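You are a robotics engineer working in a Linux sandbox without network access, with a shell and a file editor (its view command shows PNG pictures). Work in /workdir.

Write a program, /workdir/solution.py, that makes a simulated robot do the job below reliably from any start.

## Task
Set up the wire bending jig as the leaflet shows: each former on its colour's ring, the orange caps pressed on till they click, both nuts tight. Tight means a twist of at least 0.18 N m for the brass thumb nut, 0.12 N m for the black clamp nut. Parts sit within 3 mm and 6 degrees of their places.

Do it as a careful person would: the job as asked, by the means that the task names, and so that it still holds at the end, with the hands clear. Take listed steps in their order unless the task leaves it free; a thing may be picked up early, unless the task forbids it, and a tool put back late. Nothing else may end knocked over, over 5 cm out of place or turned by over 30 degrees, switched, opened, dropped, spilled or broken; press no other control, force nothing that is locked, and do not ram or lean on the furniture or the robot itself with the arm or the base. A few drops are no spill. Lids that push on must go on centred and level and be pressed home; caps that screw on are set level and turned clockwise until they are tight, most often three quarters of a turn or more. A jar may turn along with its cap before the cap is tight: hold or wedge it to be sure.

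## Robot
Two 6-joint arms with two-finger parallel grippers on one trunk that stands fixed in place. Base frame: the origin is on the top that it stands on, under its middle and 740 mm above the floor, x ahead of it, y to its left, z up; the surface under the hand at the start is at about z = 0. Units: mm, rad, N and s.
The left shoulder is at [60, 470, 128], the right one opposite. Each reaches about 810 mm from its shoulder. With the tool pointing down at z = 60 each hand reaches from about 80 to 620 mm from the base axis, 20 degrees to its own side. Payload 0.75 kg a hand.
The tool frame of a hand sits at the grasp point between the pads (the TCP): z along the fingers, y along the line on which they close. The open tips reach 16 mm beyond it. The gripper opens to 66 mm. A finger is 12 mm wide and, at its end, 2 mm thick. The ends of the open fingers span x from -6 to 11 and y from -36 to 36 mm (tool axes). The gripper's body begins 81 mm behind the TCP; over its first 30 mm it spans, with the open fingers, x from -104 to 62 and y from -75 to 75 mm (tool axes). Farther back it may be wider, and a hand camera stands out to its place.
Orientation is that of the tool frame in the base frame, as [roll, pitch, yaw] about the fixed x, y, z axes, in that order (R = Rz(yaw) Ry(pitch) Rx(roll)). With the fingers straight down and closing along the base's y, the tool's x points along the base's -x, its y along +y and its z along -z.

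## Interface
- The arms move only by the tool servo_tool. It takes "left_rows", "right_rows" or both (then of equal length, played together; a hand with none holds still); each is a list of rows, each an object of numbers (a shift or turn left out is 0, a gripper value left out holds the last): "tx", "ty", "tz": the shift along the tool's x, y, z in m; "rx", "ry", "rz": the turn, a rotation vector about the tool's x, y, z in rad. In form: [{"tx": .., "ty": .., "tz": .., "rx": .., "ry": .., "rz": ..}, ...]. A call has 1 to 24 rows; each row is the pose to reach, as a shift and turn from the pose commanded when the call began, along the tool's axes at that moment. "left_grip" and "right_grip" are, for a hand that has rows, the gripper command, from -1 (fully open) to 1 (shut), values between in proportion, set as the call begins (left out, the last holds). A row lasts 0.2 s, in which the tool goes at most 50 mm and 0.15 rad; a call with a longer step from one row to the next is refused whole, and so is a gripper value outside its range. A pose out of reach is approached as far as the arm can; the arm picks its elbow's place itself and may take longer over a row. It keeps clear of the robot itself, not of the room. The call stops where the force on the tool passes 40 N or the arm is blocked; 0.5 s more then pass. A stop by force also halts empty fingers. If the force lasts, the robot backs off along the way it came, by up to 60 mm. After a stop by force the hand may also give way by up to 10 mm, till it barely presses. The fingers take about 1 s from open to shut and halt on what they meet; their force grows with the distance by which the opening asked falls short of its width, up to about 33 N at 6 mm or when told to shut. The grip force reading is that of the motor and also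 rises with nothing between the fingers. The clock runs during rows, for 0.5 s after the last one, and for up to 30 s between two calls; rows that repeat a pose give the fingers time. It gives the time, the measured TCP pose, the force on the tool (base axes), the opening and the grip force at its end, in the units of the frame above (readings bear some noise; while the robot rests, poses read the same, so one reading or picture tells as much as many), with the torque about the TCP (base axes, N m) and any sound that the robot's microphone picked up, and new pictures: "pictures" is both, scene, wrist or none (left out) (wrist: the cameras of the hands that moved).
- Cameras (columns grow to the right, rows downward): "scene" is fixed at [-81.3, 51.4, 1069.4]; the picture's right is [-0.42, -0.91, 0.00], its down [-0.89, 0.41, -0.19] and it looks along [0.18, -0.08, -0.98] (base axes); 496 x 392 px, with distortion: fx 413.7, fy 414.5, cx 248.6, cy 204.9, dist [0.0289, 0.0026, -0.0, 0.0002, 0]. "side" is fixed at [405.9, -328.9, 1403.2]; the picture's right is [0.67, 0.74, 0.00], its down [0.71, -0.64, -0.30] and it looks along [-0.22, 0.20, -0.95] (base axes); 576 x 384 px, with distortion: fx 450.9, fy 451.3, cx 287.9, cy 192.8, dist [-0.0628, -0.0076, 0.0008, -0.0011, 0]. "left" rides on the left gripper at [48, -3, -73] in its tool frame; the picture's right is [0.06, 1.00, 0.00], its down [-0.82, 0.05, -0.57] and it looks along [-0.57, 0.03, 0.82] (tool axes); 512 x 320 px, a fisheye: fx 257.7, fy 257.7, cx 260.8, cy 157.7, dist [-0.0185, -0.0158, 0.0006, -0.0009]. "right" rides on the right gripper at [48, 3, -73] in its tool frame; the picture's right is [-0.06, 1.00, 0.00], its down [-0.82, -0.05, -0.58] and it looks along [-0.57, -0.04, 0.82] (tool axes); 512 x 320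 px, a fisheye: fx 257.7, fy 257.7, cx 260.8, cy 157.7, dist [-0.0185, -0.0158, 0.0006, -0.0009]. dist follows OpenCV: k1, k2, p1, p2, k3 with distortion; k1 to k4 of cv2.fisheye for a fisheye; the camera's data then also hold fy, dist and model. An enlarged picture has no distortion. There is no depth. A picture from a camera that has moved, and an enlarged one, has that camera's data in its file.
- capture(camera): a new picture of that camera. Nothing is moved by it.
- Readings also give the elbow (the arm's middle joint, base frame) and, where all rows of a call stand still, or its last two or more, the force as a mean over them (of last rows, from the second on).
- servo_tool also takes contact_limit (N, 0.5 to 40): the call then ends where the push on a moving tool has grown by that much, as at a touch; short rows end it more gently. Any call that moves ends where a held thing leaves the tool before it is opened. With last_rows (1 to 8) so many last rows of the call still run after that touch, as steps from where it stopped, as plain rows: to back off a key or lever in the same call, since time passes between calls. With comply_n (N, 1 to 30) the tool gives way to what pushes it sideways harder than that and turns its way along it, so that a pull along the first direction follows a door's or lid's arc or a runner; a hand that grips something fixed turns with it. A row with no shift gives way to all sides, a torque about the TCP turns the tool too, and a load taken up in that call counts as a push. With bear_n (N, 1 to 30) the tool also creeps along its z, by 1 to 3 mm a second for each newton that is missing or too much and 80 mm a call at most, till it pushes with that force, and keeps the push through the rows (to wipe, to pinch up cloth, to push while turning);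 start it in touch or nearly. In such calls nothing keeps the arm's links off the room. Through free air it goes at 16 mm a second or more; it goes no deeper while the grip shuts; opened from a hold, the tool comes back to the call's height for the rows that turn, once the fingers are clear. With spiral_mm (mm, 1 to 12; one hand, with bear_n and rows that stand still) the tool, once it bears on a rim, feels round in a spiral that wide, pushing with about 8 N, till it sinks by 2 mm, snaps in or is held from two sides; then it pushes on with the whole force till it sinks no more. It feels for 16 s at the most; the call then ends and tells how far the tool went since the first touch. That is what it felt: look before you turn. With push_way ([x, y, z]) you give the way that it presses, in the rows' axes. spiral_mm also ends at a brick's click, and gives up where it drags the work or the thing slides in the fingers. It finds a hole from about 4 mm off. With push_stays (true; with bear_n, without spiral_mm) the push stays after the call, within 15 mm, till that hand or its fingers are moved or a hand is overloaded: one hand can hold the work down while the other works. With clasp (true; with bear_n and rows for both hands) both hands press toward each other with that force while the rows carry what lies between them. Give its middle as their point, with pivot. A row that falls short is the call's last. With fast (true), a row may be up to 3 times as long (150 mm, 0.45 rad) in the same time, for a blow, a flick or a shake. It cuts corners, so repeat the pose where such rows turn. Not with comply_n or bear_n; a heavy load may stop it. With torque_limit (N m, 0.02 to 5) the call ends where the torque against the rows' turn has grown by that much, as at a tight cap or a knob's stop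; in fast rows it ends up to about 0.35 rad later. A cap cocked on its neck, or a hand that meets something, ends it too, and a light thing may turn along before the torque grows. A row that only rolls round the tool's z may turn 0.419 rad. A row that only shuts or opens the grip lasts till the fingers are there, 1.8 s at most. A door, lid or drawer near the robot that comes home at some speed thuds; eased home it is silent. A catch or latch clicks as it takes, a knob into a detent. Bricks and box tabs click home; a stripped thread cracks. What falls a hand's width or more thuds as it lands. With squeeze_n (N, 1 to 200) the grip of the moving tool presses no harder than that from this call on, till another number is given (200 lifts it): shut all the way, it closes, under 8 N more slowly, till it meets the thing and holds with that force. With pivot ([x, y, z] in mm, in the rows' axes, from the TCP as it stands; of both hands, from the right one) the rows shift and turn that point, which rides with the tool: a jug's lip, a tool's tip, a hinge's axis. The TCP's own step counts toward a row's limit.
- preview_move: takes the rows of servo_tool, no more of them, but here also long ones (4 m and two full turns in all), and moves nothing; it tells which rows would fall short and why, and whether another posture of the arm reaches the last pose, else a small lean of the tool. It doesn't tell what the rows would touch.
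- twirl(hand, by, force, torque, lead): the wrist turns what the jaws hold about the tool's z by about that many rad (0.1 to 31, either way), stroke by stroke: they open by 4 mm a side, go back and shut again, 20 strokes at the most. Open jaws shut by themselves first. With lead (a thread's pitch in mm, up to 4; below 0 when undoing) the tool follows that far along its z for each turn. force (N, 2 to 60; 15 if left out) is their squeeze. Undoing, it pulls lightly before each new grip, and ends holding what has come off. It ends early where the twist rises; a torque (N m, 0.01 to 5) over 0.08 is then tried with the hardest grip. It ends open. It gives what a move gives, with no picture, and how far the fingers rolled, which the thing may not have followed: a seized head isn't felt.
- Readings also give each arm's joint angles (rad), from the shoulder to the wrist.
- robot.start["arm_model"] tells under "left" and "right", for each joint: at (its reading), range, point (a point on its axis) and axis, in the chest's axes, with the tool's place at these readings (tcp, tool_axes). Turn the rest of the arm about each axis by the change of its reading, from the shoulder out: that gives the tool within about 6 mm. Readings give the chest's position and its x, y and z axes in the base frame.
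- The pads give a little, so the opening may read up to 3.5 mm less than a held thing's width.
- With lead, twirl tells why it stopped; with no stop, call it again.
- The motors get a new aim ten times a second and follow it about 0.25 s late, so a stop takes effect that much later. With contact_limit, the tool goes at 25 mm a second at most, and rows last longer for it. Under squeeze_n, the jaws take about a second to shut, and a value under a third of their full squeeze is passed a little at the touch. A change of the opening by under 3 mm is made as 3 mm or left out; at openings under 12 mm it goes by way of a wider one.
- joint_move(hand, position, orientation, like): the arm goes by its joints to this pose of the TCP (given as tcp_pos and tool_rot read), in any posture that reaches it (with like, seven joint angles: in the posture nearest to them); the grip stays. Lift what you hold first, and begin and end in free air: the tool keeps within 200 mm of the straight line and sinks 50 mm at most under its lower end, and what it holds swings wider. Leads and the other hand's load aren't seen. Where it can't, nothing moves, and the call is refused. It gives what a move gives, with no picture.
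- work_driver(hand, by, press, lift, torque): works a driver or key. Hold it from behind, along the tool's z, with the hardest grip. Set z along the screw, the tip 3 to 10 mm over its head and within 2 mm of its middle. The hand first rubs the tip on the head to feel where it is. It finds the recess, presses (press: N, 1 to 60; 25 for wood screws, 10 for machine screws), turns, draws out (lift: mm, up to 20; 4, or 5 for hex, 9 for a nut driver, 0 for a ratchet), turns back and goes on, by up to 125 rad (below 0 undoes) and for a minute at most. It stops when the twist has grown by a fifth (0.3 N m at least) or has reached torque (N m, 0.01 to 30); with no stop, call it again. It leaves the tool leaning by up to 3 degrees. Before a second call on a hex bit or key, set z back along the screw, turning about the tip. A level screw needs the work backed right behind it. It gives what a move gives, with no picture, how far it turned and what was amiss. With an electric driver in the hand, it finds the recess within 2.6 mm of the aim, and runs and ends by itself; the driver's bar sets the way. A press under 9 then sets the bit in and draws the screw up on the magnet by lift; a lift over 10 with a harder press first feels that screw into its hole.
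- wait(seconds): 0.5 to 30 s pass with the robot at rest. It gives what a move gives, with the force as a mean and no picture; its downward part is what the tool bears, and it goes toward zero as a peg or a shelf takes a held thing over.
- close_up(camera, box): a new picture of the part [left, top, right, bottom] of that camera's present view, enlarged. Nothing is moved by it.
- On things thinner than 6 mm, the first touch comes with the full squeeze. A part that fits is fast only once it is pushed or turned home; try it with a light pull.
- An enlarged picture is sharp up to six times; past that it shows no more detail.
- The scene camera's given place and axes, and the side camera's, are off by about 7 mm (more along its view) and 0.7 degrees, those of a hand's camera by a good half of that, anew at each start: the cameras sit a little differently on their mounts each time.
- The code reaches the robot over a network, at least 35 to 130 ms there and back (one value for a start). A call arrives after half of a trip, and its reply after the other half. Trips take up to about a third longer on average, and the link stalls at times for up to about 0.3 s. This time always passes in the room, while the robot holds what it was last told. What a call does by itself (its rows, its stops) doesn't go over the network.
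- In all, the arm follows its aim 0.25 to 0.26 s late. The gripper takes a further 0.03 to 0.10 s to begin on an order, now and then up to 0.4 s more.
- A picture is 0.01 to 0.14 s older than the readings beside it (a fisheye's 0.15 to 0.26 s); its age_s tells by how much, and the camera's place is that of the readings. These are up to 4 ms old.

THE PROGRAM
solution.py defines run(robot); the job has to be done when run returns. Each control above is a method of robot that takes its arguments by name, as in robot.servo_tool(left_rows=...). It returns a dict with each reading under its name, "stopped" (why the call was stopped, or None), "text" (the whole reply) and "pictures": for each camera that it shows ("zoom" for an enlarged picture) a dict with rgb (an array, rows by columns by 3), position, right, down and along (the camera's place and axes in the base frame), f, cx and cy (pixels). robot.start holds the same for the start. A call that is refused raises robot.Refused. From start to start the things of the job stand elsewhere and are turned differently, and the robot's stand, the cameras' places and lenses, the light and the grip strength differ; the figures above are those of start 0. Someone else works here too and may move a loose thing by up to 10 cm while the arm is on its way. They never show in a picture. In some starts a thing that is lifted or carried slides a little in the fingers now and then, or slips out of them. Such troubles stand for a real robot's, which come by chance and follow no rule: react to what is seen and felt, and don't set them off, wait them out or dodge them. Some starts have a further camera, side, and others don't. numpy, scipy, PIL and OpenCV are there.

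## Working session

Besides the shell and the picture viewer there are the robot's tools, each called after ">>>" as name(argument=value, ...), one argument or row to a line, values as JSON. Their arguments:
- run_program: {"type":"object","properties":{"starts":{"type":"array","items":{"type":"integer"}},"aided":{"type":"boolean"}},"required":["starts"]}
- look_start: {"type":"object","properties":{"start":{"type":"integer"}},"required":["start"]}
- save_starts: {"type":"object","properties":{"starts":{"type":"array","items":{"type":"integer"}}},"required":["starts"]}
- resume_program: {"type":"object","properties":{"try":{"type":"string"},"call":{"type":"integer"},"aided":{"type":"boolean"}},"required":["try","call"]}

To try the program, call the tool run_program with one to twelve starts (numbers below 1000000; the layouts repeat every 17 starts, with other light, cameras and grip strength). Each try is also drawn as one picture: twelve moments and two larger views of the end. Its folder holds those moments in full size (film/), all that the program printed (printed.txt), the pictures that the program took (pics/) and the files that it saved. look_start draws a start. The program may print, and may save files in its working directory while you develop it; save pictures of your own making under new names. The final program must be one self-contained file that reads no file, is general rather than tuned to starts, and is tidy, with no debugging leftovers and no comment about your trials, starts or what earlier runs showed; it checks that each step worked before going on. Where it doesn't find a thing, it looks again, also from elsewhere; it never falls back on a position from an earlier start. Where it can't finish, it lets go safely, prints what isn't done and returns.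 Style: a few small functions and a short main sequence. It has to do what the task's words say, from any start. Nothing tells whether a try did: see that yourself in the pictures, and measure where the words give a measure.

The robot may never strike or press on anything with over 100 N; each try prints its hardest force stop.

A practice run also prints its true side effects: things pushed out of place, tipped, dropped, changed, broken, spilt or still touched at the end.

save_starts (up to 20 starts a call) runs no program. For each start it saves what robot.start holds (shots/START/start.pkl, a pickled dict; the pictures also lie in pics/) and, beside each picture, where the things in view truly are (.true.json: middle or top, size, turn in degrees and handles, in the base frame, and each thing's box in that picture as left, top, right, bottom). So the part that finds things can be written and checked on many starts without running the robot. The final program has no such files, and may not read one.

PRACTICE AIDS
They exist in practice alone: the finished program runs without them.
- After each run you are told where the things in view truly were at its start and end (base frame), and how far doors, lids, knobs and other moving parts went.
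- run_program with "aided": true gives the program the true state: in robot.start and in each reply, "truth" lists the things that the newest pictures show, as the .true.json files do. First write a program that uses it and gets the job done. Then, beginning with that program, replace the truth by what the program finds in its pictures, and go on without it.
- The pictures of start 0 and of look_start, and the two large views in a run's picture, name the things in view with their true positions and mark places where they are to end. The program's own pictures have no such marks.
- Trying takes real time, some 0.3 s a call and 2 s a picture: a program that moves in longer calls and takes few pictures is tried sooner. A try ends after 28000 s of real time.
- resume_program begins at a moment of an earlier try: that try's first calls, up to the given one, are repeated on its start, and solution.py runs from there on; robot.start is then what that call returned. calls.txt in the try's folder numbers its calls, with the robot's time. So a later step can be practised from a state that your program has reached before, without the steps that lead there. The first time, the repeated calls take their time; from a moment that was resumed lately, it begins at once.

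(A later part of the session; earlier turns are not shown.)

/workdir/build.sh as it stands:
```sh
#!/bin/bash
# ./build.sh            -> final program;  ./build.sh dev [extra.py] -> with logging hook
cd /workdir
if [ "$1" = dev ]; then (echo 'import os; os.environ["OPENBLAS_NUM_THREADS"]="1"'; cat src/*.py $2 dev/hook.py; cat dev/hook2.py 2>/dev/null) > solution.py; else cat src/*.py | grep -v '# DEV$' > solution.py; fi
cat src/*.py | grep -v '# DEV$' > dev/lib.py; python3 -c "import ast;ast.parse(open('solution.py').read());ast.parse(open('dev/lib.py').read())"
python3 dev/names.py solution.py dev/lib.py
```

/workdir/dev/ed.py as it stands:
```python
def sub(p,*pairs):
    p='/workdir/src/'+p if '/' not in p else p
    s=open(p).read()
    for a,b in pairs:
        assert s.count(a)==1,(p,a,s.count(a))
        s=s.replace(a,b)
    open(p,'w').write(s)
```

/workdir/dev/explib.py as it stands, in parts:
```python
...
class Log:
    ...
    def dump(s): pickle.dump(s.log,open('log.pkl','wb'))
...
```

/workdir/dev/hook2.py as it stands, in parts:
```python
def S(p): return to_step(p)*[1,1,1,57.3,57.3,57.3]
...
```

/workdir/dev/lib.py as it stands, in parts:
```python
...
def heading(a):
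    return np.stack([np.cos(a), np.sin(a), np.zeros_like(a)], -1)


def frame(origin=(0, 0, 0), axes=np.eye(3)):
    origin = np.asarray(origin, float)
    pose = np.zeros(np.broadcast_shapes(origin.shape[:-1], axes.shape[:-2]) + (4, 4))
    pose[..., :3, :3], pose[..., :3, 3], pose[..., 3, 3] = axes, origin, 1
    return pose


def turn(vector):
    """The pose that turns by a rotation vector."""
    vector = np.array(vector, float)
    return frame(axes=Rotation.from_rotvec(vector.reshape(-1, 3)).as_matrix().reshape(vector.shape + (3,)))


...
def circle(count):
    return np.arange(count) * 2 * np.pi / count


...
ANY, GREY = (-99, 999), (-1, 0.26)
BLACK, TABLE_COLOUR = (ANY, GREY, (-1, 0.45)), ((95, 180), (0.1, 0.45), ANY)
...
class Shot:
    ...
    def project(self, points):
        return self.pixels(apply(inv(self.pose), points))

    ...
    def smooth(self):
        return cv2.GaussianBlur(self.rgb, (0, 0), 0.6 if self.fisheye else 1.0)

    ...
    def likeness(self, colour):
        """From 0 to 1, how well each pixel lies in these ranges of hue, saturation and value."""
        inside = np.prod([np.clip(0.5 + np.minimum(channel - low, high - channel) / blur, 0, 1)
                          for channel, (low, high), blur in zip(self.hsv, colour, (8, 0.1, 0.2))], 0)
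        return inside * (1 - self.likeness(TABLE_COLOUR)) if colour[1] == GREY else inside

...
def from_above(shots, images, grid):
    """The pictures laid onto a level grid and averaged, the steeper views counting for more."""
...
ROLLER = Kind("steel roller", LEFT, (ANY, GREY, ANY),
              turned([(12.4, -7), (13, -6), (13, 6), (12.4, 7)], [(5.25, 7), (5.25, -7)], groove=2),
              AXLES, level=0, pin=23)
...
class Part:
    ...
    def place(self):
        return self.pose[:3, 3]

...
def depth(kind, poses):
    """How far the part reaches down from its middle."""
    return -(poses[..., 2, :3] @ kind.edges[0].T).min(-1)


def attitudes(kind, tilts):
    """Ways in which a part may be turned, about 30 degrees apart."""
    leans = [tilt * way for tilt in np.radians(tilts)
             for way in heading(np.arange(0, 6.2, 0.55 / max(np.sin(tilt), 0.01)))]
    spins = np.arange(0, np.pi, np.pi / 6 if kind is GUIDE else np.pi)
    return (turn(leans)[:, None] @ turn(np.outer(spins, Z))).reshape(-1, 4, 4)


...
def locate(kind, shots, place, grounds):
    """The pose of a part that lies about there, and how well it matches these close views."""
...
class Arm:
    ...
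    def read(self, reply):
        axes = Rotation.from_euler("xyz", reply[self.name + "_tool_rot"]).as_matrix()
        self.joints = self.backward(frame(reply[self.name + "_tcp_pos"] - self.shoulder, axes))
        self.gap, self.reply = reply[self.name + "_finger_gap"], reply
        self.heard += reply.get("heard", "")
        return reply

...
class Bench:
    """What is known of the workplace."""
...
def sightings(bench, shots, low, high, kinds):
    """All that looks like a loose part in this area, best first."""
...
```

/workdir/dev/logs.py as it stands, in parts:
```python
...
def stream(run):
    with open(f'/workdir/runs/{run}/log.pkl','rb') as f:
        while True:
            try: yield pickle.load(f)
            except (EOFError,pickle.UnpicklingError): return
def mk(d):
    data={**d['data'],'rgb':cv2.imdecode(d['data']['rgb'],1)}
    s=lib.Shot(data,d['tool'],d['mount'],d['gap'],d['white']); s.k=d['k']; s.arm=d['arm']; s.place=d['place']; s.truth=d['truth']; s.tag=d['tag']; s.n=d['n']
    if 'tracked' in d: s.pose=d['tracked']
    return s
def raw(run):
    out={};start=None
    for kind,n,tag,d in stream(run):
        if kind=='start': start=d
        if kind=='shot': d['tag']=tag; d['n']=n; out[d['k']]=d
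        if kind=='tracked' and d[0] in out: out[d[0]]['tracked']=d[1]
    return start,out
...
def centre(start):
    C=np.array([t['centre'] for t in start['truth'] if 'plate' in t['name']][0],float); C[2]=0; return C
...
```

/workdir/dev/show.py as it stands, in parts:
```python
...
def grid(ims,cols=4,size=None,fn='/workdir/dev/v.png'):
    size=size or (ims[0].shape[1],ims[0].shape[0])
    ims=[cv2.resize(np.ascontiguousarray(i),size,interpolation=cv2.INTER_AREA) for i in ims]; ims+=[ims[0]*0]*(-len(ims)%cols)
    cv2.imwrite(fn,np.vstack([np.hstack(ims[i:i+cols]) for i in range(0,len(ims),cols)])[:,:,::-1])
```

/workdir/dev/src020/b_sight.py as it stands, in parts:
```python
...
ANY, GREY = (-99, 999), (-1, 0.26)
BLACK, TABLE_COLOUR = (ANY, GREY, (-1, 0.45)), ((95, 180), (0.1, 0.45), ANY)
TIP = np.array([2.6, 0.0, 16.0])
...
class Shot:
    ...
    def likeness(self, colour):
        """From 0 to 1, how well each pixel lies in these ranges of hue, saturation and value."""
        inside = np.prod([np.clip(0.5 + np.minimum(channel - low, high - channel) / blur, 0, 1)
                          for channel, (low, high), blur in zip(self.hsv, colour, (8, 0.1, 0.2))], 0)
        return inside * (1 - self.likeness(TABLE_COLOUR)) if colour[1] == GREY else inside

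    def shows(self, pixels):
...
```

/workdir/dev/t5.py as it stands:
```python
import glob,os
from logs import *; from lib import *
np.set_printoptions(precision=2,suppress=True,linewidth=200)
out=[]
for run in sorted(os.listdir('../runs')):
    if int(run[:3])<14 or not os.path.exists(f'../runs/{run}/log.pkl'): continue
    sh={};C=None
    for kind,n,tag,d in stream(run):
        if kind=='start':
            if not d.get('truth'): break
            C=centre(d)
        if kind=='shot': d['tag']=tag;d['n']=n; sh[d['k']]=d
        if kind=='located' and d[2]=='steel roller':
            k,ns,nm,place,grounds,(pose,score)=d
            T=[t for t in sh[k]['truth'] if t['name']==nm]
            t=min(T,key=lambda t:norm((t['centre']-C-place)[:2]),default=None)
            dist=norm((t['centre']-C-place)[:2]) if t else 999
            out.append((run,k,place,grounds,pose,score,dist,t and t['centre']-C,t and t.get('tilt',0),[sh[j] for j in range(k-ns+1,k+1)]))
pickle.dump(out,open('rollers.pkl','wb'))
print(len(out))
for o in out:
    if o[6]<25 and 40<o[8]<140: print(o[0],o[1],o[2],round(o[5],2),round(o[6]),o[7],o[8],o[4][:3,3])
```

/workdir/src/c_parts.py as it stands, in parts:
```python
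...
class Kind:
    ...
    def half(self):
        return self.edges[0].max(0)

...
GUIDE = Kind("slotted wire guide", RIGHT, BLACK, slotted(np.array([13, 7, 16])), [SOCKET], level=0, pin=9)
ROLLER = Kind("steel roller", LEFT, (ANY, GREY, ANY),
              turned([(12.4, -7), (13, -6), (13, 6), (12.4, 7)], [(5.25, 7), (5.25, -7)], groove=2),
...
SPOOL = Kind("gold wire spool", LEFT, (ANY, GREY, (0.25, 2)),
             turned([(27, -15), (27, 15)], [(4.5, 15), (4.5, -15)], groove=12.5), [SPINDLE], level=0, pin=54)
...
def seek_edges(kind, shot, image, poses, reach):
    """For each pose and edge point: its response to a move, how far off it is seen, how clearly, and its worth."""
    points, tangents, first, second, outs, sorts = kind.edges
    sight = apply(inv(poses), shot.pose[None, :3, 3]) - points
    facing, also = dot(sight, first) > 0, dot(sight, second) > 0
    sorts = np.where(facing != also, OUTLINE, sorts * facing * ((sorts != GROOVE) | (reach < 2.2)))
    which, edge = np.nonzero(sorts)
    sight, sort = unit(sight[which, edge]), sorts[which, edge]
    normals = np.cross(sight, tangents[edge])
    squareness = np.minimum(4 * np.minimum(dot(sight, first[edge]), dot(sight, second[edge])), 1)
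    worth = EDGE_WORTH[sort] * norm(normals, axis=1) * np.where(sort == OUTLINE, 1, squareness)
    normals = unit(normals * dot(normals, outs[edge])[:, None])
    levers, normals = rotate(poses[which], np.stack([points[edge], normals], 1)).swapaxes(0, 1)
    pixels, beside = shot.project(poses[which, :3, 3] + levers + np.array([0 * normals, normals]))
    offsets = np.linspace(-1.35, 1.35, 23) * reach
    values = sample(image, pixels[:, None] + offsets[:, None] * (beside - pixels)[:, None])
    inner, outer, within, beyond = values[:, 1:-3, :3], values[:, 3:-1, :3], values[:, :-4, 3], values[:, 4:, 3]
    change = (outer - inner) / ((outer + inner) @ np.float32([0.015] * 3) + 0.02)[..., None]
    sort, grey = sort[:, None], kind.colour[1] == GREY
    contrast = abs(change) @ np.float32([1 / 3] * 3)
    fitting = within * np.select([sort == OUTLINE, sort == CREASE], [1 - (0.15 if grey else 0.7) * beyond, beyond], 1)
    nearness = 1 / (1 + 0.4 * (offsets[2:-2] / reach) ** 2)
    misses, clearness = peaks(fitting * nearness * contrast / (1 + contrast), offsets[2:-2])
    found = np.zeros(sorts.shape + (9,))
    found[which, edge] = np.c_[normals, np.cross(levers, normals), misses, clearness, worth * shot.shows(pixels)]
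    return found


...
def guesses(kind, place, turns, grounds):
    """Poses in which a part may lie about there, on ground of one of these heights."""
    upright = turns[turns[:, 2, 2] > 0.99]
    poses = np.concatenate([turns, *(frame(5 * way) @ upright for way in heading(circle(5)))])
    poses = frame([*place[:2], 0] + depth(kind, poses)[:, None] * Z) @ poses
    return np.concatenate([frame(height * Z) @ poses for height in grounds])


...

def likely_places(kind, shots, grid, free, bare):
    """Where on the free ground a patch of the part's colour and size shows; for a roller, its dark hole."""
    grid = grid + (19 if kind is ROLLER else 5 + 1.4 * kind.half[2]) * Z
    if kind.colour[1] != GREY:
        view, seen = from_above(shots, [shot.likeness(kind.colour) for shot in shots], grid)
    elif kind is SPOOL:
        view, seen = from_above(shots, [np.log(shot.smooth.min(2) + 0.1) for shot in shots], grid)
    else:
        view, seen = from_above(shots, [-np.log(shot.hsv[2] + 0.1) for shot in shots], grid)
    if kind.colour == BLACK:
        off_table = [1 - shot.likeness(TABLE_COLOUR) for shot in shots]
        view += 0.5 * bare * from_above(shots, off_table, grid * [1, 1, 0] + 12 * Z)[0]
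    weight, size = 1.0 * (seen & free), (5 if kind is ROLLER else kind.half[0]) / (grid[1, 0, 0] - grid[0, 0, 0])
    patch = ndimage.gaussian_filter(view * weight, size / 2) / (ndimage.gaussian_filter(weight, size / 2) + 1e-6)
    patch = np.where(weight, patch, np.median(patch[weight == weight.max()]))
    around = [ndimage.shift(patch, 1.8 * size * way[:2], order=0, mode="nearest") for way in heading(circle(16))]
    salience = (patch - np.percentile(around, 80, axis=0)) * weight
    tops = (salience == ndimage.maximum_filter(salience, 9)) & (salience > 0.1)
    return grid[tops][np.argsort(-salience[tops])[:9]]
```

```bash
cd /workdir && grep -n -B12 -A6 "other arm" runs/023_start7/dev.txt | grep -v survey | cut -c1-220 | head -60; grep -n "stopped" runs/023_start7/dev.txt | cut -c1-200
```

```text
67-[196 344s #78] notthere steel roller [ 68. 185.  19.]
69-[219 385s #88] notthere steel roller [-217.  123.   20.]
70-[219 385s #88] notthere steel roller [-226.  142.    7.]
71-[223 394s #90] notthere steel roller [ 49. 170.   7.]
72-[226 405s #90]   >> servo_tool None ["right hand out of reach, approached as far as the arm can: row 7 (row 7: the arm would meet the robot's body; short by 20.0 mm and 0.017 rad)"]
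73-[228 406s #91]   >> servo_tool None ["right hand out of reach, approached as far as the arm can: row 2 (row 2: the arm would meet the robot's body; short by 3.0 mm and 0.0 rad)"]
74-[229 406s #92] notthere steel roller [-240.   87.   17.]
75-[230 408s #92]   >> servo_tool stopped in row 4 (right hand): the force on the tool passed its limit at 40 N (the readings are from after the stop) (hand on the robot's body); the commanded pose is now the measured on
76-[230 408s #92] SETBACK the right arm was stopped in row 4 (right hand): the force on the tool passed its limit at 40 N (the readings are from after the stop) (hand on the robot's body); the commanded pose is now the m
77-[231 409s #92]   >> servo_tool None ["right hand out of reach, approached as far as the arm can: row 1 (row 1: the arm would meet the robot's body; short by 10.0 mm and 0.035 rad)"]
78-[232 410s #92]   >> servo_tool None ["right hand out of reach, approached as far as the arm can: row 1 (row 1: the arm would meet the robot's body; short by 27.0 mm and 0.017 rad)"]
79:[235 416s #93]   >> servo_tool None ['right hand out of reach, approached as far as the arm can: row 6 (row 6: the arm would meet the other arm; short by 29.0 mm and 0.017 rad)']
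81-[257 449s #103] notthere steel roller [ 32. 418.   9.]
83-[283 495s #115] notthere steel roller [  73. -158.    6.]
84-[284 501s #115] notthere steel roller [-222.  142.    6.]
85-[288 509s #117] notthere steel roller [ 83. 162.  13.]
--
90-[306 554s #123] notthere steel roller [-240.   89.   15.]
91-[307 557s #123]   >> servo_tool None ["right hand out of reach, approached as far as the arm can: row 1 (row 1: the arm would meet the robot's body; short by 17.0 mm and 0.017 rad)"]
92-[310 561s #124]   >> servo_tool None ["right hand out of reach, approached as far as the arm can: row 1 (row 1: the arm would meet the robot's body; short by 19.0 mm and 0.017 rad)"]
93-[313 564s #125]   >> servo_tool None ["right hand out of reach, approached as far as the arm can: row 1 (row 1: the arm would meet the robot's body; short by 15.0 mm and 0.017 rad)"]
94-[316 568s #126]   >> servo_tool None ["right hand out of reach, approached as far as the arm can: row 1 (row 1: the arm would meet the robot's body; short by 16.0 mm and 0.017 rad)"]
95-[319 572s #127]   >> servo_tool None ["right hand out of reach, approached as far as the arm can: row 1 (row 1: the arm would meet the robot's body; short by 16.0 mm and 0.017 rad)"]
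96-[322 575s #128]   >> servo_tool None ["right hand out of reach, approached as far as the arm can: row 1 (row 1: the arm would meet the robot's body; short by 16.0 mm and 0.017 rad)"]
98-[325 580s #129]   >> servo_tool None ["right hand out of reach, approached as far as the arm can: row 1 (row 1: the arm would meet the robot's body; short by 17.0 mm and 0.017 rad)"]
99-[328 585s #130]   >> servo_tool None ["right hand out of reach, approached as far as the arm can: row 1 (row 1: the arm would meet the robot's body; short by 18.0 mm and 0.017 rad)"]
100-[331 588s #131]   >> servo_tool None ["right hand out of reach, approached as far as the arm can: row 1 (row 1: the arm would meet the robot's body; short by 18.0 mm and 0.017 rad)"]
101-[334 593s #132]   >> servo_tool None ["right hand out of reach, approached as far as the arm can: row 1 (row 1: the arm would meet the robot's body; short by 18.0 mm and 0.017 rad)"]
102:[335 595s #132]   >> servo_tool None ['left hand out of reach, approached as far as the arm can: row 6 (row 6: the arm would meet the other arm; short by 26.0 mm and 0.07 rad)']
104-[337 597s #133]   >> servo_tool None ["right hand out of reach, approached as far as the arm can: row 1 (row 1: the arm would meet the robot's body; short by 18.0 mm and 0.017 rad)"]
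105-[340 604s #134]   >> servo_tool None ["left hand out of reach, approached as far as the arm can: row 11 (row 11: the arm would meet the robot's body; short by 14.0 mm and 0.0 rad)"]
106-[341 604s #135] notthere steel roller [-69. 588.  29.]
107-[342 607s #135]   >> servo_tool None ["right hand out of reach, approached as far as the arm can: row 1 (row 1: the arm would meet the robot's body; short by 17.0 mm and 0.017 rad)"]
108-[347 618s #137] notthere steel roller [-199.  471.   24.]
109-[348 621s #137]   >> servo_tool None ["right hand out of reach, approached as far as the arm can: row 1 (row 1: the arm would meet the robot's body; short by 18.0 mm and 0.017 rad)"]
110:[349 624s #137]   >> servo_tool stopped in row 11 (left hand): the force on the tool passed its limit at 40 N (the readings are from after the stop) (hand on the other arm); the commanded pose is now the measured one
111:[349 624s #137] SETBACK the left arm was stopped in row 11 (left hand): the force on the tool passed its limit at 40 N (the readings are from after the stop) (hand on the other arm); the commanded pose is now the mea
112:[350 625s #137]   >> servo_tool None ['right hand out of reach, approached as far as the arm can: row 3 (row 3: the arm would meet the other arm; short by 37.0 mm and 0.035 rad)']
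113-[366 668s #143] notthere steel roller [-94. 246.  13.]
114-[372 685s #145] notthere steel roller [-102.  249.   13.]
117-[423 748s #170] ===== steel roller
118-[428 762s #172] notthere steel roller [-64. 181.  14.]
--
207-[732 1379s #293]   >> servo_tool None ["right hand out of reach, approached as far as the arm can: row 1 (row 1: the arm would meet the robot's body; short by 34.0 mm and 0.017 rad)"]
208-[735 1382s #294]   >> servo_tool None ["right hand out of reach, approached as far as the arm can: row 1 (row 1: the arm would meet the robot's body; short by 12.0 mm and 0.052 rad)"]
209-[736 1382s #294]   >> servo_tool None ["right hand out of reach, approached as far as the arm can: row 1 (row 1: the arm would meet the robot's body; short by 34.0 mm and 0.017 rad)"]
211-[739 1386s #295]   >> servo_tool None ["right hand out of reach, approached as far as the arm can: row 1 (row 1: the arm would meet the robot's body; short by 11.0 mm and 0.052 rad)"]
212-[740 1387s #295]   >> servo_tool None ["right hand out of reach, approached as far as the arm can: row 1 (row 1: the arm would meet the robot's body; short by 34.0 mm and 0.017 rad)"]
213-[743 1392s #296]   >> servo_tool None ["right hand out of reach, approached as far as the arm can: row 1 (row 1: the arm would meet the robot's body; short by 9.0 mm and 0.052 rad)"]
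214-[744 1393s #296]   >> servo_tool None ["right hand out of reach, approached as far as the arm can: row 1 (row 1: the arm would meet the robot's body; short by 32.0 mm and 0.017 rad)"]
215-[747 1396s #297]   >> servo_tool None ["right hand out of reach, approached as far as the arm can: row 1 (row 1: the arm would meet the robot's body; short by 20.0 mm and 0.052 rad)"]
216-[748 1397s #297]   >> servo_tool None ["right hand out of reach, approached as far as the arm can: row 1 (row 1: the arm would meet the robot's body; short by 34.0 mm and 0.035 rad)"]
217-[751 1402s #298]   >> servo_tool None ["right hand out of reach, approached as far as the arm can: row 1 (row 1: the arm would meet the robot's body; short by 22.0 mm and 0.052 rad)"]
218-[752 1402s #298]   >> servo_tool None ["right hand out of reach, approached as far as the arm can: row 1 (row 1: the arm would meet the robot's body; short by 35.0 mm and 0.035 rad)"]
219:[753 1404s #298]   >> servo_tool None ['left hand out of reach, approached as far as the arm can: row 5 (row 5: the arm would meet the other arm; short by 5.0 mm and 0.017 rad)']
221-[755 1406s #299]   >> servo_tool None ["right hand out of reach, approached as far as the arm can: row 1 (row 1: the arm would meet the robot's body; short by 22.0 mm and 0.052 rad)"]
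222-[756 1407s #299]   >> servo_tool None ["right hand out of reach, approached as far as the arm can: row 1 (row 1: the arm would meet the robot's body; short by 34.0 mm and 0.035 rad)"]
223-[759 1414s #300]   >> servo_tool None ["left hand out of reach, approached as far as the arm can: row 11 (row 11: the arm would meet the robot's body; short by 17.0 mm and 0.0 rad)"]
224-[760 1414s #301] notthere steel roller [-69. 589.  29.]
225-[761 1417s #301]   >> servo_tool None ["right hand out of reach, approached as far as the arm can: row 1 (row 1: the arm would meet the robot's body; short by 22.0 mm and 0.052 rad)"]
28:[78 119s #35]   >> servo_tool stopped in row 6 (left hand): the held thing left the tool; the commanded pose is now the measured one ['stopped in row 6 (left hand): the held thing left the tool; th
29:[80 123s #35] SETBACK the left arm was stopped in row 6 (left hand): the held thing left the tool; the commanded pose is now the measured one
47:[117 191s #46]   >> servo_tool stopped in row 6 (left hand): the held thing left the tool; the commanded pose is now the measured one ['stopped in row 6 (left hand): the held thing left the tool; t
48:[119 194s #46] SETBACK the left arm was stopped in row 6 (left hand): the held thing left the tool; the commanded pose is now the measured one
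75:[230 408s #92]   >> servo_tool stopped in row 4 (right hand): the force on the tool passed its limit at 40 N (the readings are from after the stop) (hand on the robot's body); the commanded pose is
76:[230 408s #92] SETBACK the right arm was stopped in row 4 (right hand): the force on the tool passed its limit at 40 N (the readings are from after the stop) (hand on the robot's body); the command
110:[349 624s #137]   >> servo_tool stopped in row 11 (left hand): the force on the tool passed its limit at 40 N (the readings are from after the stop) (hand on the other arm); the commanded pose is 
111:[349 624s #137] SETBACK the left arm was stopped in row 11 (left hand): the force on the tool passed its limit at 40 N (the readings are from after the stop) (hand on the other arm); the commanded
164:[587 1087s #232]   >> servo_tool stopped in row 4 (left hand): it sank and bears again, or is held from two sides; the commanded pose is now the measured one ['the left tool went since the first t
230:[770 1437s #303]   >> servo_tool stopped in row 11 (left hand): the force on the tool passed its limit at 42 N (the readings are from after the stop) (hand on the other arm); the commanded pose is
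231:[770 1437s #303] SETBACK the left arm was stopped in row 11 (left hand): the force on the tool passed its limit at 42 N (the readings are from after the stop) (hand on the other arm); the commande
234:[775 1443s #304]   >> servo_tool stopped in row 5 (left hand): the arm was blocked (hand on the other arm); the commanded pose is now the measured one ['stopped in row 5 (left hand): the arm was b
235:[775 1443s #304] SETBACK the left arm was stopped in row 5 (left hand): the arm was blocked (hand on the other arm); the commanded pose is now the measured one
```

View /workdir/runs/023_start7/film.png

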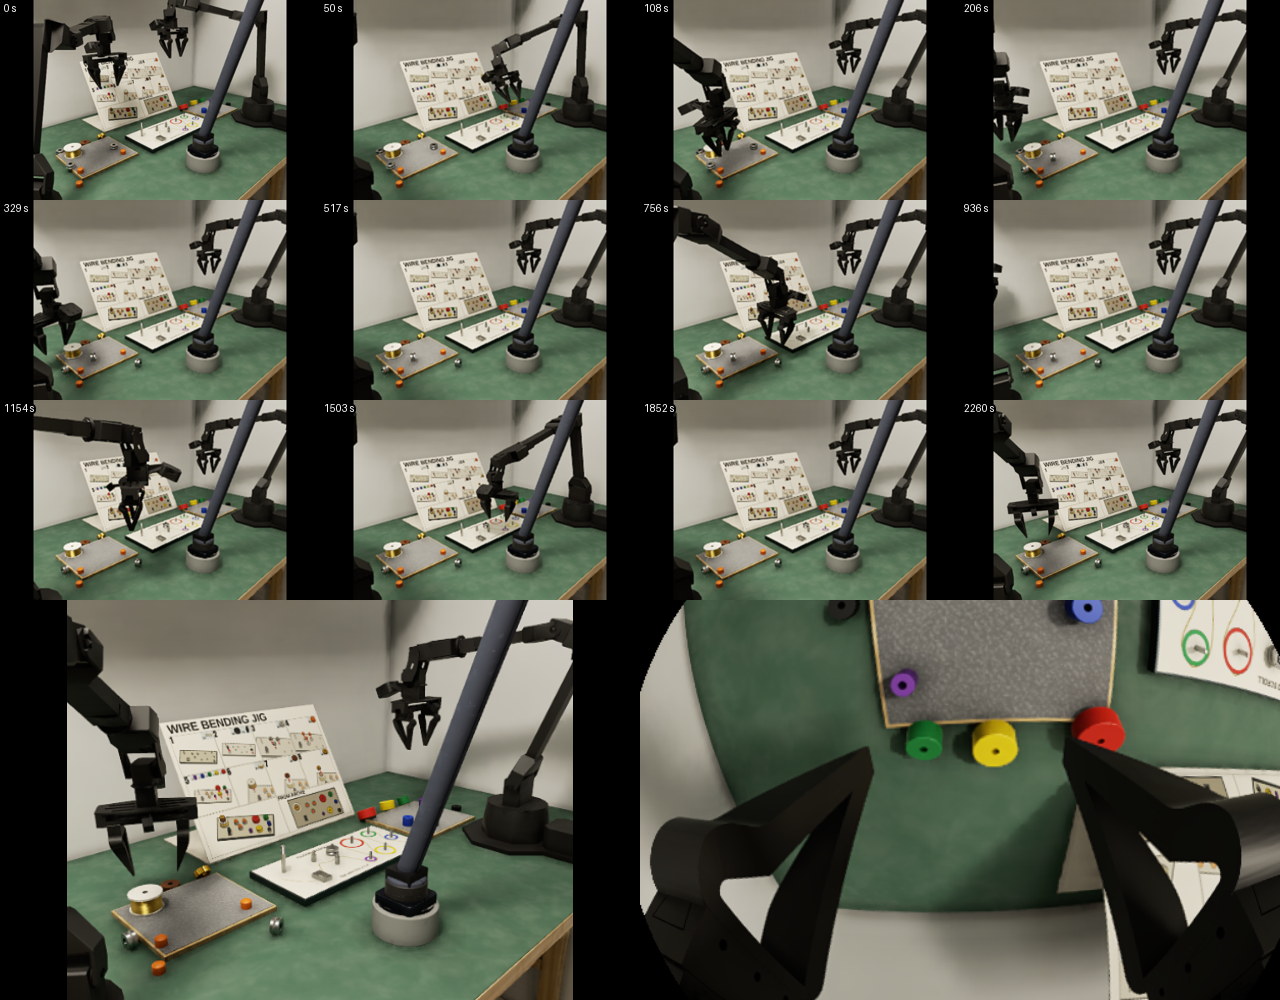

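```bash
cd /workdir/dev && sed -i 's/int(run\[:3\])<14/int(run[:3])<20/; s/^    if o\[6\]<25 and 40<o\[8\]<140: print.*/    pass/' t5.py && python3 t5.py && cat > t8.py <<'E'
from logs import *; from lib import *; from show import grid
R=pickle.load(open('rollers.pkl','rb')); seen=set(); S=[]
for o in R:
    if (o[0],o[1]) not in seen: S.append(o)
    seen.add((o[0],o[1]))
pickle.dump(S,open('rollers1.pkl','wb'))
side=[o for o in S if o[6]<25 and 40<o[8]<140]; print(len(S),len(side))
ims=[]
for o in side[::4][:12]:
    for d in o[9]:
        s=mk(d); c=s.project(o[7]).astype(int); ims.append(cv2.getRectSubPix(np.uint8(np.clip(s.rgb,0,1)*255),(256,256),tuple(map(float,c))))
grid(ims,8,(170,170))
E
python3 t8.py
```

```text
2120
407 57
```

View /workdir/dev/v.png

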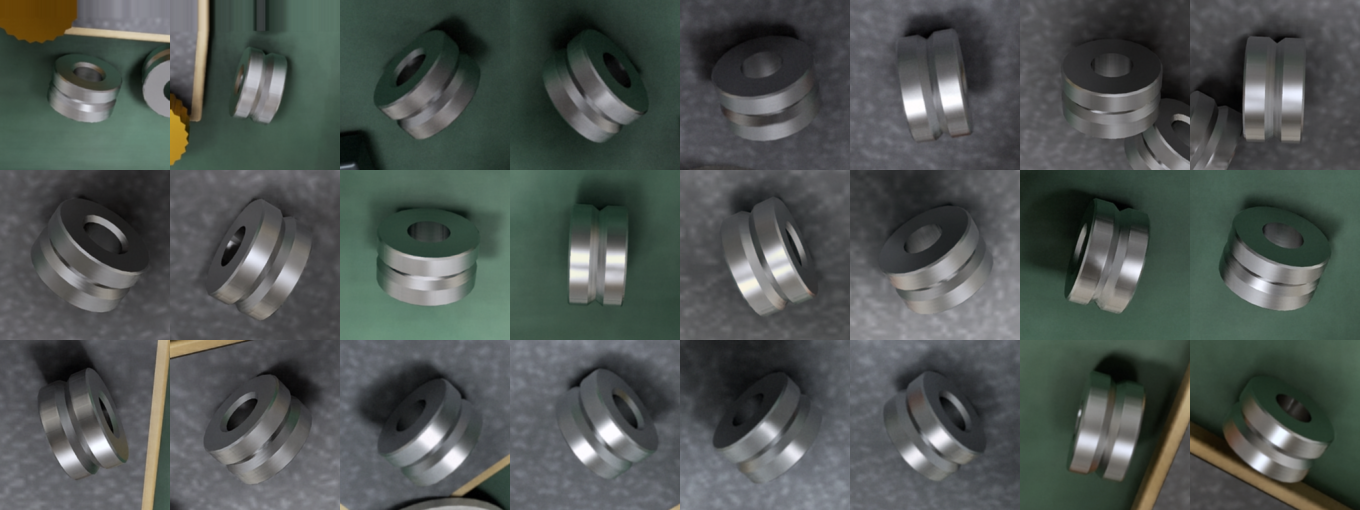

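```bash
cd /workdir/dev && cat > t6.py <<'E'
import os; os.environ['OPENBLAS_NUM_THREADS']='1'
from logs import *; from lib import *; import lib
cv2.setNumThreads(1)
np.set_printoptions(precision=2,suppress=True,linewidth=200)
S=pickle.load(open('rollers1.pkl','rb'))
S=[o for i,o in enumerate(S) if o[6]<25 or i%2 and o[6]>30]
f0=lib.fit; g0=lib.guesses
def g1(kind, place, turns, grounds):
    steady = turns[(turns[:, 2, 2] > 0.99)|(abs(turns[:, 2, 2]) < 0.01)]
    poses = np.concatenate([turns, *(frame(5 * way) @ steady for way in heading(circle(5)))])
    poses = frame([*place[:2], 0] + depth(kind, poses)[:, None] * Z) @ poses
    return np.concatenate([frame(height * Z) @ poses for height in grounds])
def one(i):
    o=S[i]; sh=[mk(d) for d in o[9]]; r=[]
    for L,g in ((0,g0),(1,g0),(0,g1),(1,g1)):
        lib.fit=lambda *a,**k:f0(*a,lenience=L); lib.guesses=g
        p,s=lib.locate(ROLLER,sh,o[2],o[3]); r.append((s,norm(p[:3,3]-o[7]) if o[7] is not None else 999))
    return r
if __name__=='__main__':
    from multiprocessing import Pool
    out=np.array(Pool(2).map(one,range(len(S))))
    d=np.array([o[6] for o in S]); side=np.array([o[6]<25 and 40<o[8]<140 for o in S])
    for nm,m in (('side',side&(d<15)),('true',(d<15)&~side),('false',d>30)):
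        print(nm,m.sum()); print(np.percentile(out[m,:,0],[0,5,25,50,95,100],axis=0).T); print((out[m,:,1]>2.5).sum(0))
E
time python3 t6.py
```

```text
side 54
[[0.07 0.1  0.15 0.19 0.39 0.43]
 [0.12 0.15 0.19 0.32 0.41 0.43]
 [0.11 0.13 0.17 0.27 0.41 0.46]
 [0.15 0.18 0.21 0.34 0.41 0.46]]
[31 24 20 16]
true 108
[[0.17 0.37 0.43 0.46 0.53 0.64]
 [0.31 0.38 0.45 0.49 0.56 0.62]
 [0.24 0.37 0.43 0.46 0.54 0.64]
 [0.31 0.38 0.45 0.49 0.56 0.62]]
[3 1 3 1]
false 116
[[0.06 0.09 0.11 0.13 0.21 0.28]
 [0.07 0.11 0.13 0.15 0.2  0.25]
 [0.06 0.1  0.12 0.14 0.21 0.27]
 [0.08 0.11 0.14 0.15 0.22 0.26]]
[116 116 116 116]
real	2m56.473s
user	5m36.217s
sys	0m4.539s
```

```bash
cd /workdir/dev && cat > t6.py <<'E'
import os; os.environ['OPENBLAS_NUM_THREADS']='1'
from logs import *; from lib import *; import lib
cv2.setNumThreads(1)
np.set_printoptions(precision=2,suppress=True,linewidth=200)
S=pickle.load(open('rollers1.pkl','rb'))
S=[o for i,o in enumerate(S) if o[6]<15 and 40<o[8]<140]
def g1(kind, place, turns, grounds):
    steady = turns[(turns[:, 2, 2] > 0.99)|(abs(turns[:, 2, 2]) < 0.01)]
    poses = np.concatenate([turns, *(frame(5 * way) @ steady for way in heading(circle(5)))])
    poses = frame([*place[:2], 0] + depth(kind, poses)[:, None] * Z) @ poses
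    return np.concatenate([frame(height * Z) @ poses for height in grounds])
def loc(kind, shots, place, grounds,v):
    fit=lambda *a:lib.fit(*a,lenience=1.)
    turns, spread = attitudes(kind, range(0, 181, 30)), np.array([10, 10, 10, 1, 1, 1])
    g = g1(kind, place, turns, grounds)
    poses, _ = fit(kind, shots, g, ((7, 40), (5, 20), (3.5, 10), (2.5, 5)), spread / 2, 0.7)
    poses = np.concatenate([poses, frame(poses[0, :3, 3]) @ turns]+[g]*(v==1)+[g1(kind,poses[0,:3,3],turns,grounds)]*(v==2))
    poses, _ = fit(kind, shots, poses, ((3.5, 30), (2.5, 12), (2, 4)), spread / 5, 0.7)
    if v==3:
        p2,_=fit(kind, shots, g, ((2.1, 40), (2.1, 12), (2, 4)), spread / 4, 0.7)
        poses,_=fit(kind,shots,np.vstack([poses,p2]),((2,4),),spread/5,.7)
    flipped = frame(np.outer([-3, 0, 3], Z)) @ turn(np.pi * X)
    poses = np.concatenate([poses, poses[0] @ flipped])
    poses, scores = fit(kind, shots, poses, ((2, 7), (1.5, 7), (1.2, 7)), spread / 5, 0.7)
    return poses[0],scores[0]
def one(i):
    o=S[i]; sh=[mk(d) for d in o[9]]; r=[]
    for v in range(4):
        p,s=loc(ROLLER,sh,o[2],o[3],v); r.append((s,norm(p[:3,3]-o[7]),abs(p[2,2]),(p[:3,3]-o[7])@p[:3,2],(p[:3,3]-o[7])[2]))
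    return r
if __name__=='__main__':
    from multiprocessing import Pool
    out=np.array(Pool(2).map(one,range(len(S))))
    print(np.percentile(out[:,:,0],[0,5,25,50,95,100],axis=0).T); print((out[:,:,1]>2.5).sum(0),(out[:,:,0]<.27).sum(0))
    b=out[np.arange(len(S)),out[:,:,0].argmax(1)]
    for o,x in zip(S,b):
        if x[0]<.3: print(o[0],o[1],round(o[6]),x)
E
time python3 t6.py
```

```text
[[0.15 0.18 0.21 0.34 0.41 0.46]
 [0.15 0.18 0.22 0.34 0.41 0.46]
 [0.17 0.19 0.3  0.35 0.42 0.46]
 [0.15 0.18 0.22 0.34 0.43 0.46]]
[17 16 12 15] [17 16 10 15]
023_start10 88 13 [ 0.19 12.62  0.53 10.83 -0.69]
023_start13 65 13 [ 0.18 13.44  0.92  2.89  1.48]
023_start16 61 11 [ 0.3   4.68  0.01 -3.45  3.  ]
023_start16 90 10 [ 0.22 10.38  0.77  9.02 -4.3 ]
023_start16 93 3 [0.28 1.52 0.09 1.44 0.37]
023_start16 142 11 [ 0.19  8.62  0.38  5.89 -1.46]
023_start4 48 3 [ 0.3   2.14  0.01 -1.56  0.51]
023_start7 76 9 [0.21 8.12 0.26 7.97 0.64]
023_start7 103 14 [ 0.2  13.02  0.37  9.17  1.93]
023_start7 269 13 [ 0.19 14.43  0.53 -8.78  2.62]
023_start7 335 14 [ 0.2  14.53  0.56 -8.65  3.03]
023_start7 408 13 [ 0.21  9.85  0.27 -9.57 -4.5 ]
023_start7 498 11 [ 0.22  9.5   0.36 -9.24 -1.31]
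real	0m46.556s
user	1m28.766s
sys	0m0.846s
```

```bash
cd /workdir/dev && python3 - <<'E'
from ed import sub
s=open('../src/c_parts.py').read()
i=s.index('def likely_places')
s=s[:i]+'''def patches(shots, images, grid, free, radius, bonus=0.0):
    """Where on the free ground these images show a bright patch of about this radius, clearest first."""
    view, seen = from_above(shots, images, grid)
    weight, size = 1.0 * (seen & free), radius / (grid[1, 0, 0] - grid[0, 0, 0])
    total, share = (ndimage.gaussian_filter(layer * weight, size / 2) for layer in (view + bonus, 1))
    patch = total / (share + 1e-6)
    patch = np.where(weight, patch, np.median(patch[weight == weight.max()]))
    around = [ndimage.shift(patch, 1.8 * size * way[:2], order=0, mode="nearest") for way in heading(circle(16))]
    salience = (patch - np.percentile(around, 80, axis=0)) * weight
    tops = (salience == ndimage.maximum_filter(salience, 9)) & (salience > 0.1)
    return list(grid[tops][np.argsort(-salience[tops])[:9]])


def likely_places(kind, shots, grid, free, bare):
    """Where a patch of the part's colour and size shows; for a roller, its dark hole or its shining rim."""
    top, radius = grid + (5 + 1.4 * kind.half[2]) * Z, kind.half[0]
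    if kind.colour[0] != ANY:
        return patches(shots, [shot.likeness(kind.colour) for shot in shots], top, free, radius)
    light = [np.log(shot.smooth.min(2) + 0.1) for shot in shots]
    dark = [-np.log(shot.smooth.max(2) + 0.1) for shot in shots]
    if kind is SPOOL:
        return patches(shots, light, top, free, radius)
    if kind is ROLLER:
        return patches(shots, dark, grid + 19 * Z, free, 5) + patches(shots, light, grid + 29 * Z, free, 8)
    off_table, _ = from_above(shots, [1 - shot.likeness(TABLE_COLOUR) for shot in shots], grid + 12 * Z)
    return patches(shots, dark, top, free, radius, 0.5 * bare * off_table)
'''
open('../src/c_parts.py','w').write(s)
sub('c_parts.py',("sort[:, None], kind.colour[1] == GREY","sort[:, None], kind.colour[0] == ANY"),
('LEFT, (ANY, GREY, ANY),','LEFT, (ANY, ANY, ANY),'),
('''    upright = turns[turns[:, 2, 2] > 0.99]
    poses = np.concatenate([turns, *(frame(5 * way) @ upright for''','''    steady = turns[(turns[:, 2, 2] > 0.99) | (kind is ROLLER) & (abs(turns[:, 2, 2]) < 0.01)]
    poses = np.concatenate([turns, *(frame(5 * way) @ steady for'''))
E
cd .. && ./build.sh && cd dev && cat > t9.py <<'E'
import os; os.environ['OPENBLAS_NUM_THREADS']='1'
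from logs import *; from lib import *; import lib
cv2.setNumThreads(1)
np.set_printoptions(precision=2,suppress=True,linewidth=200)
if not os.path.exists('svside.pkl'):
    J=[]
    for n in (1,4,7,10,13,16):
        run=f'023_start{n}'; st,rw=raw(run); C=centre(st)
        for kind,_,tag,d in stream(run):
            if kind=='sv':
                ds=[rw[k] for k in range(d[0]+1,d[0]+1+len(d[1])) if rw[k]['place'] is None]
                T={tuple(np.round(np.array(t['centre'])/20)):(t['name'],t['centre']-C,t.get('tilt',0)) for x in ds for t in x['truth']}
                J.append((n,d,ds,list(T.values())))
    pickle.dump(J,open('svside.pkl','wb'))
J=pickle.load(open('svside.pkl','rb'))
def one(i):
    n,(k,pl,fixed,mats),ds,T=J[i]; b=Bench([],fixed,mats); lo,hi=pl.min(0)[:2]-100,pl.max(0)[:2]+100
    seen=sightings(b,[mk(d) for d in ds],lo,hi,[ROLLER]); out=[]
    for nm,c,tilt in T:
        if nm==ROLLER.name:
            m=[p for p in seen if norm((p.place-c)[:2])<20]
            out.append((*c.astype(int).tolist(),int(tilt),round(float(m[0].score),2) if m else 0,int(norm((m[0].place-c)[:2])) if m else 99))
    return n,out,[round(float(p.score),2) for p in seen if all(norm((p.place-c)[:2])>25 for nm,c,_ in T if 'plate' not in nm)]
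if __name__=='__main__':
    from multiprocessing import Pool
    for r in Pool(2).map(one,range(len(J))): print(*r)
E
time python3 t9.py
```

```text
1 [(-97, 197, 12, 90, 0.26, 2), (40, 262, 22, 90, 0.24, 2), (33, 328, 22, 90, 0.26, 0)] [0.22, 0.22, 0.2, 0.16, 0.15]
1 [(-97, 197, 12, 90, 0.26, 2), (40, 262, 22, 90, 0.24, 1), (33, 328, 22, 90, 0.32, 0)] [0.22, 0.21, 0.2, 0.18]
4 [(80, 378, 22, 90, 0.19, 1), (141, 60, 12, 90, 0, 99), (33, 290, 22, 90, 0.22, 0)] [0.26, 0.2, 0.18, 0.17]
4 [(80, 378, 22, 90, 0.21, 0), (141, 60, 12, 90, 0, 99), (33, 290, 22, 90, 0.22, 3)] [0.25, 0.22, 0.21, 0.19, 0.18, 0.18, 0.17, 0.16, 0.16]
7 [(21, 427, 12, 90, 0.29, 2), (-102, 252, 12, 90, 0.27, 0), (9, 341, 22, 90, 0.23, 1)] [0.28, 0.22, 0.17]
7 [(21, 427, 12, 90, 0.28, 0), (-102, 252, 12, 90, 0.27, 0), (9, 341, 22, 90, 0.25, 1)] [0.23, 0.2, 0.19, 0.16, 0.16, 0.16, 0.15]
10 [(139, 268, 7, 0, 0.46, 1), (5, 339, 22, 90, 0.26, 0), (11, 312, 22, 90, 0.27, 1)] [0.24, 0.23, 0.23, 0.21, 0.19, 0.17]
10 [(139, 268, 7, 0, 0.52, 2), (5, 339, 22, 90, 0.33, 0), (11, 312, 22, 90, 0.33, 0)] [0.31, 0.24, 0.21, 0.16, 0.15]
13 [(-110, 307, 12, 90, 0.24, 5), (68, 304, 22, 90, 0.26, 1), (40, 283, 22, 90, 0.29, 0)] [0.21, 0.21, 0.2, 0.18]
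13 [(-110, 307, 12, 90, 0.29, 0), (68, 304, 22, 90, 0.27, 1), (40, 283, 22, 90, 0.27, 1)] [0.27, 0.23, 0.21, 0.2, 0.19, 0.19, 0.18, 0.16]
16 [(-32, 287, 22, 90, 0.32, 0), (6, 240, 22, 90, 0.3, 1), (116, 90, 12, 90, 0, 99)] [0.23, 0.21, 0.2, 0.14]
16 [(-32, 287, 22, 90, 0.24, 10), (6, 240, 22, 90, 0, 99), (116, 90, 12, 90, 0.29, 1)] [0.27, 0.25, 0.25, 0.22, 0.2, 0.16]
real	0m23.368s
user	0m40.871s
sys	0m1.840s
```

```bash
cd /workdir/dev && python3 - <<'E'
from ed import sub
sub('c_parts.py',("sort[:, None], kind.colour[0] == ANY","sort[:, None], kind.colour[1] == GREY"),
('LEFT, (ANY, ANY, ANY),','LEFT, STEEL,'),("if kind.colour[0] != ANY:","if kind.colour[1] != GREY:"))
sub('b_sight.py',('''BLACK, TABLE_COLOUR = (ANY, GREY, (-1, 0.45)), ((95, 180), (0.1, 0.45), ANY)''','''BLACK, STEEL, TABLE_COLOUR = (ANY, GREY, (-1, 0.45)), (ANY, GREY, ANY), ((95, 180), (0.1, 0.45), ANY)'''),
('''hue, saturation and value."""''','''hue, saturation and value.

        The table's dull green doesn't pass for grey, except on steel, which mirrors it.
        """'''),
('''        return inside * (1 - self.likeness(TABLE_COLOUR)) if colour[1] == GREY else inside
''','''        table = self.likeness(TABLE_COLOUR) if colour[1] == GREY else 0
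        return np.maximum(inside, table) if colour == STEEL else inside * (1 - table)
'''))
E
cd .. && ./build.sh && cd dev && python3 t9.py; time python3 bm.py
```

```text
1 [(-97, 197, 12, 90, 0.26, 2), (40, 262, 22, 90, 0.24, 2), (33, 328, 22, 90, 0.26, 0)] [0.23, 0.2, 0.16, 0.15, 0.14]
1 [(-97, 197, 12, 90, 0.26, 2), (40, 262, 22, 90, 0.24, 1), (33, 328, 22, 90, 0.32, 0)] [0.22, 0.21, 0.19, 0.18]
4 [(80, 378, 22, 90, 0.19, 1), (141, 60, 12, 90, 0, 99), (33, 290, 22, 90, 0.22, 0)] [0.25, 0.22, 0.18, 0.16]
4 [(80, 378, 22, 90, 0.21, 0), (141, 60, 12, 90, 0, 99), (33, 290, 22, 90, 0.22, 3)] [0.25, 0.22, 0.21, 0.19, 0.18, 0.18, 0.17, 0.16, 0.13]
7 [(21, 427, 12, 90, 0.3, 2), (-102, 252, 12, 90, 0.27, 0), (9, 341, 22, 90, 0.23, 1)] [0.28, 0.22, 0.17]
7 [(21, 427, 12, 90, 0.3, 0), (-102, 252, 12, 90, 0.27, 0), (9, 341, 22, 90, 0.25, 1)] [0.2, 0.2, 0.19, 0.16, 0.16, 0.16, 0.15]
10 [(139, 268, 7, 0, 0.46, 1), (5, 339, 22, 90, 0.26, 0), (11, 312, 22, 90, 0.27, 1)] [0.24, 0.23, 0.22, 0.21, 0.19, 0.16, 0.13]
10 [(139, 268, 7, 0, 0.52, 2), (5, 339, 22, 90, 0.33, 0), (11, 312, 22, 90, 0.33, 0)] [0.3, 0.24, 0.21, 0.16, 0.15]
13 [(-110, 307, 12, 90, 0.24, 4), (68, 304, 22, 90, 0.29, 0), (40, 283, 22, 90, 0.29, 0)] [0.22, 0.21, 0.21, 0.17]
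13 [(-110, 307, 12, 90, 0.29, 0), (68, 304, 22, 90, 0.27, 1), (40, 283, 22, 90, 0.27, 1)] [0.25, 0.23, 0.21, 0.19, 0.19, 0.18, 0.18, 0.17]
16 [(-32, 287, 22, 90, 0.32, 0), (6, 240, 22, 90, 0.3, 1), (116, 90, 12, 90, 0, 99)] [0.23, 0.21, 0.2, 0.14]
16 [(-32, 287, 22, 90, 0.25, 10), (6, 240, 22, 90, 0, 99), (116, 90, 12, 90, 0.29, 1)] [0.27, 0.25, 0.25, 0.22, 0.2, 0.16]
black clamp nut 27 median 0.31 low [(15, 0.2), (21, 0.21), (2, 0.21), (4, 0.21), (1, 0.23)] far [(21, 7)]
blue former 27 median 0.4 low [(2, 0.3), (5, 0.32), (1, 0.34), (12, 0.34), (7, 0.34)] far []
brass thumb nut 13 median 0.37 low [(13, 0.18), (7, 0.24), (32, 0.27), (8, 0.29), (4, 0.32)] far []
brown brake disc 13 median 0.38 low [(7, 0.31), (3, 0.34), (4, 0.34), (32, 0.35), (8, 0.35)] far []
false black clamp nut 73 [0.23 0.23 0.22 0.22 0.2  0.19]
false blue former 18 [0.19 0.18 0.18 0.17 0.17 0.16]
false gold wire spool 14 [0.29 0.22 0.19 0.18 0.18 0.16]
false slotted wire guide 49 [0.17 0.16 0.16 0.15 0.15 0.15]
false steel roller 59 [0.31 0.26 0.26 0.24 0.24 0.24]
gold wire spool 13 median 0.49 low [(13, 0.0), (14, 0.35), (8, 0.38), (4, 0.41), (7, 0.44)] far []
green former 27 median 0.31 low [(0, 0.18), (2, 0.23), (29, 0.26), (6, 0.27), (32, 0.27)] far []
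orange axle cap 39 median 0.35 low [(13, 0.0), (13, 0.0), (14, 0.24), (8, 0.26), (4, 0.26)] far []
purple former 27 median 0.38 low [(2, 0.23), (5, 0.27), (9, 0.28), (12, 0.29), (22, 0.3)] far []
red former 27 median 0.41 low [(20, 0.31), (10, 0.33), (12, 0.35), (2, 0.35), (13, 0.36)] far []
slotted wire guide 27 median 0.31 low [(28, 0.23), (8, 0.26), (22, 0.26), (11, 0.27), (9, 0.27)] far [(28, 9), (25, 7), (21, 6), (8, 6), (5, 9), (4, 6), (11, 8)]
steel roller 39 median 0.41 low [(13, 0.0), (13, 0.0), (13, 0.0), (8, 0.19), (14, 0.26)] far []
yellow former 27 median 0.38 low [(2, 0.22), (1, 0.23), (4, 0.26), (21, 0.29), (5, 0.31)] far []
real	2m7.876s
user	4m3.430s
sys	0m3.398s
```

```bash
cd /workdir/dev && cat > t6.py <<'E'
import os; os.environ['OPENBLAS_NUM_THREADS']='1'
from logs import *; from lib import *; import lib
from types import SimpleNamespace as NS
cv2.setNumThreads(1)
np.set_printoptions(precision=2,suppress=True,linewidth=200)
S=pickle.load(open('rollers1.pkl','rb'))
S=[o for i,o in enumerate(S) if o[6]<20 and 40<o[8]<140 or o[6]>35 and (o[5]>.14)]
def one(i):
    o=S[i]; sh=[mk(d) for d in o[9]]; r=[]
    for place in o[2] + np.vstack([0 * X, 10 * heading(circle(6))]):
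        if all(x[1]<.35 for x in r): r.append(locate(ROLLER,sh,place,o[3]))
    p,s=max(r,key=lambda x:x[1]); return s,norm(p[:3,3]-o[7]) if o[7] is not None else 999,*p[:3,3],p[2,2]
if __name__=='__main__':
    from multiprocessing import Pool
    out=np.array(Pool(2).map(one,range(len(S)))); d=np.array([o[6] for o in S])
    for m in (d<20,d>20): print(m.sum(),np.percentile(out[m,0],[0,5,25,50,95,100]))
    for o,x in zip(S,out):
        if (x[0]<.29 or x[1]>2.5) if o[6]<20 else x[0]>.245: print(o[0],o[1],round(o[6]),x)
E
time python3 t6.py
```

```text
57 [0.19 0.24 0.33 0.36 0.42 0.46]
97 [0.14 0.15 0.17 0.19 0.29 0.41]
022_start44 69 16 [  0.21   2.68 142.6  233.5   12.4    0.14]
022_start48 154 201 [   0.28  193.04  -61.81 -163.82   17.13    0.43]
023_start1 126 47 [  0.29  47.03 -54.67 185.39  28.9    0.46]
023_start1 148 207 [   0.25  195.42  -56.79 -169.83   29.23    0.43]
023_start10 137 142 [   0.41  141.53 -134.38  109.78    6.46    1.  ]
023_start13 40 65 [  0.29  61.39  33.02 254.65  11.53   0.99]
023_start13 106 135 [  0.25 150.63 -61.58 164.63  20.68   0.46]
023_start13 153 189 [  0.28 191.8  209.89 -38.08  18.86   0.4 ]
023_start13 156 185 [  0.28 187.02 201.17 -50.48  15.94   0.39]
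023_start16 93 3 [  0.28   1.52 -30.54 287.27  22.37   0.09]
023_start16 205 161 [  0.25 158.29 224.68 205.05  14.69   0.53]
023_start16 228 209 [   0.3   195.32  -54.88 -170.54   30.12    0.48]
023_start4 50 8 [  0.32   2.66  81.24 380.3   21.5    0.01]
023_start4 196 416 [   0.26  409.     37.14 -400.74   16.34    0.89]
023_start7 37 19 [  0.19   4.67  22.56 423.99   8.79   0.17]
023_start7 103 14 [  0.24   5.37  19.87 428.78  16.94   0.02]
023_start7 285 108 [  0.29 104.06 -29.52 177.36  13.99   0.46]
023_start7 421 15 [  0.28   1.24  21.06 426.35  13.06   0.07]
023_start7 498 11 [  0.23   8.47  24.39 424.59   4.63   0.05]
real	3m0.149s
user	5m41.138s
sys	0m0.909s
```

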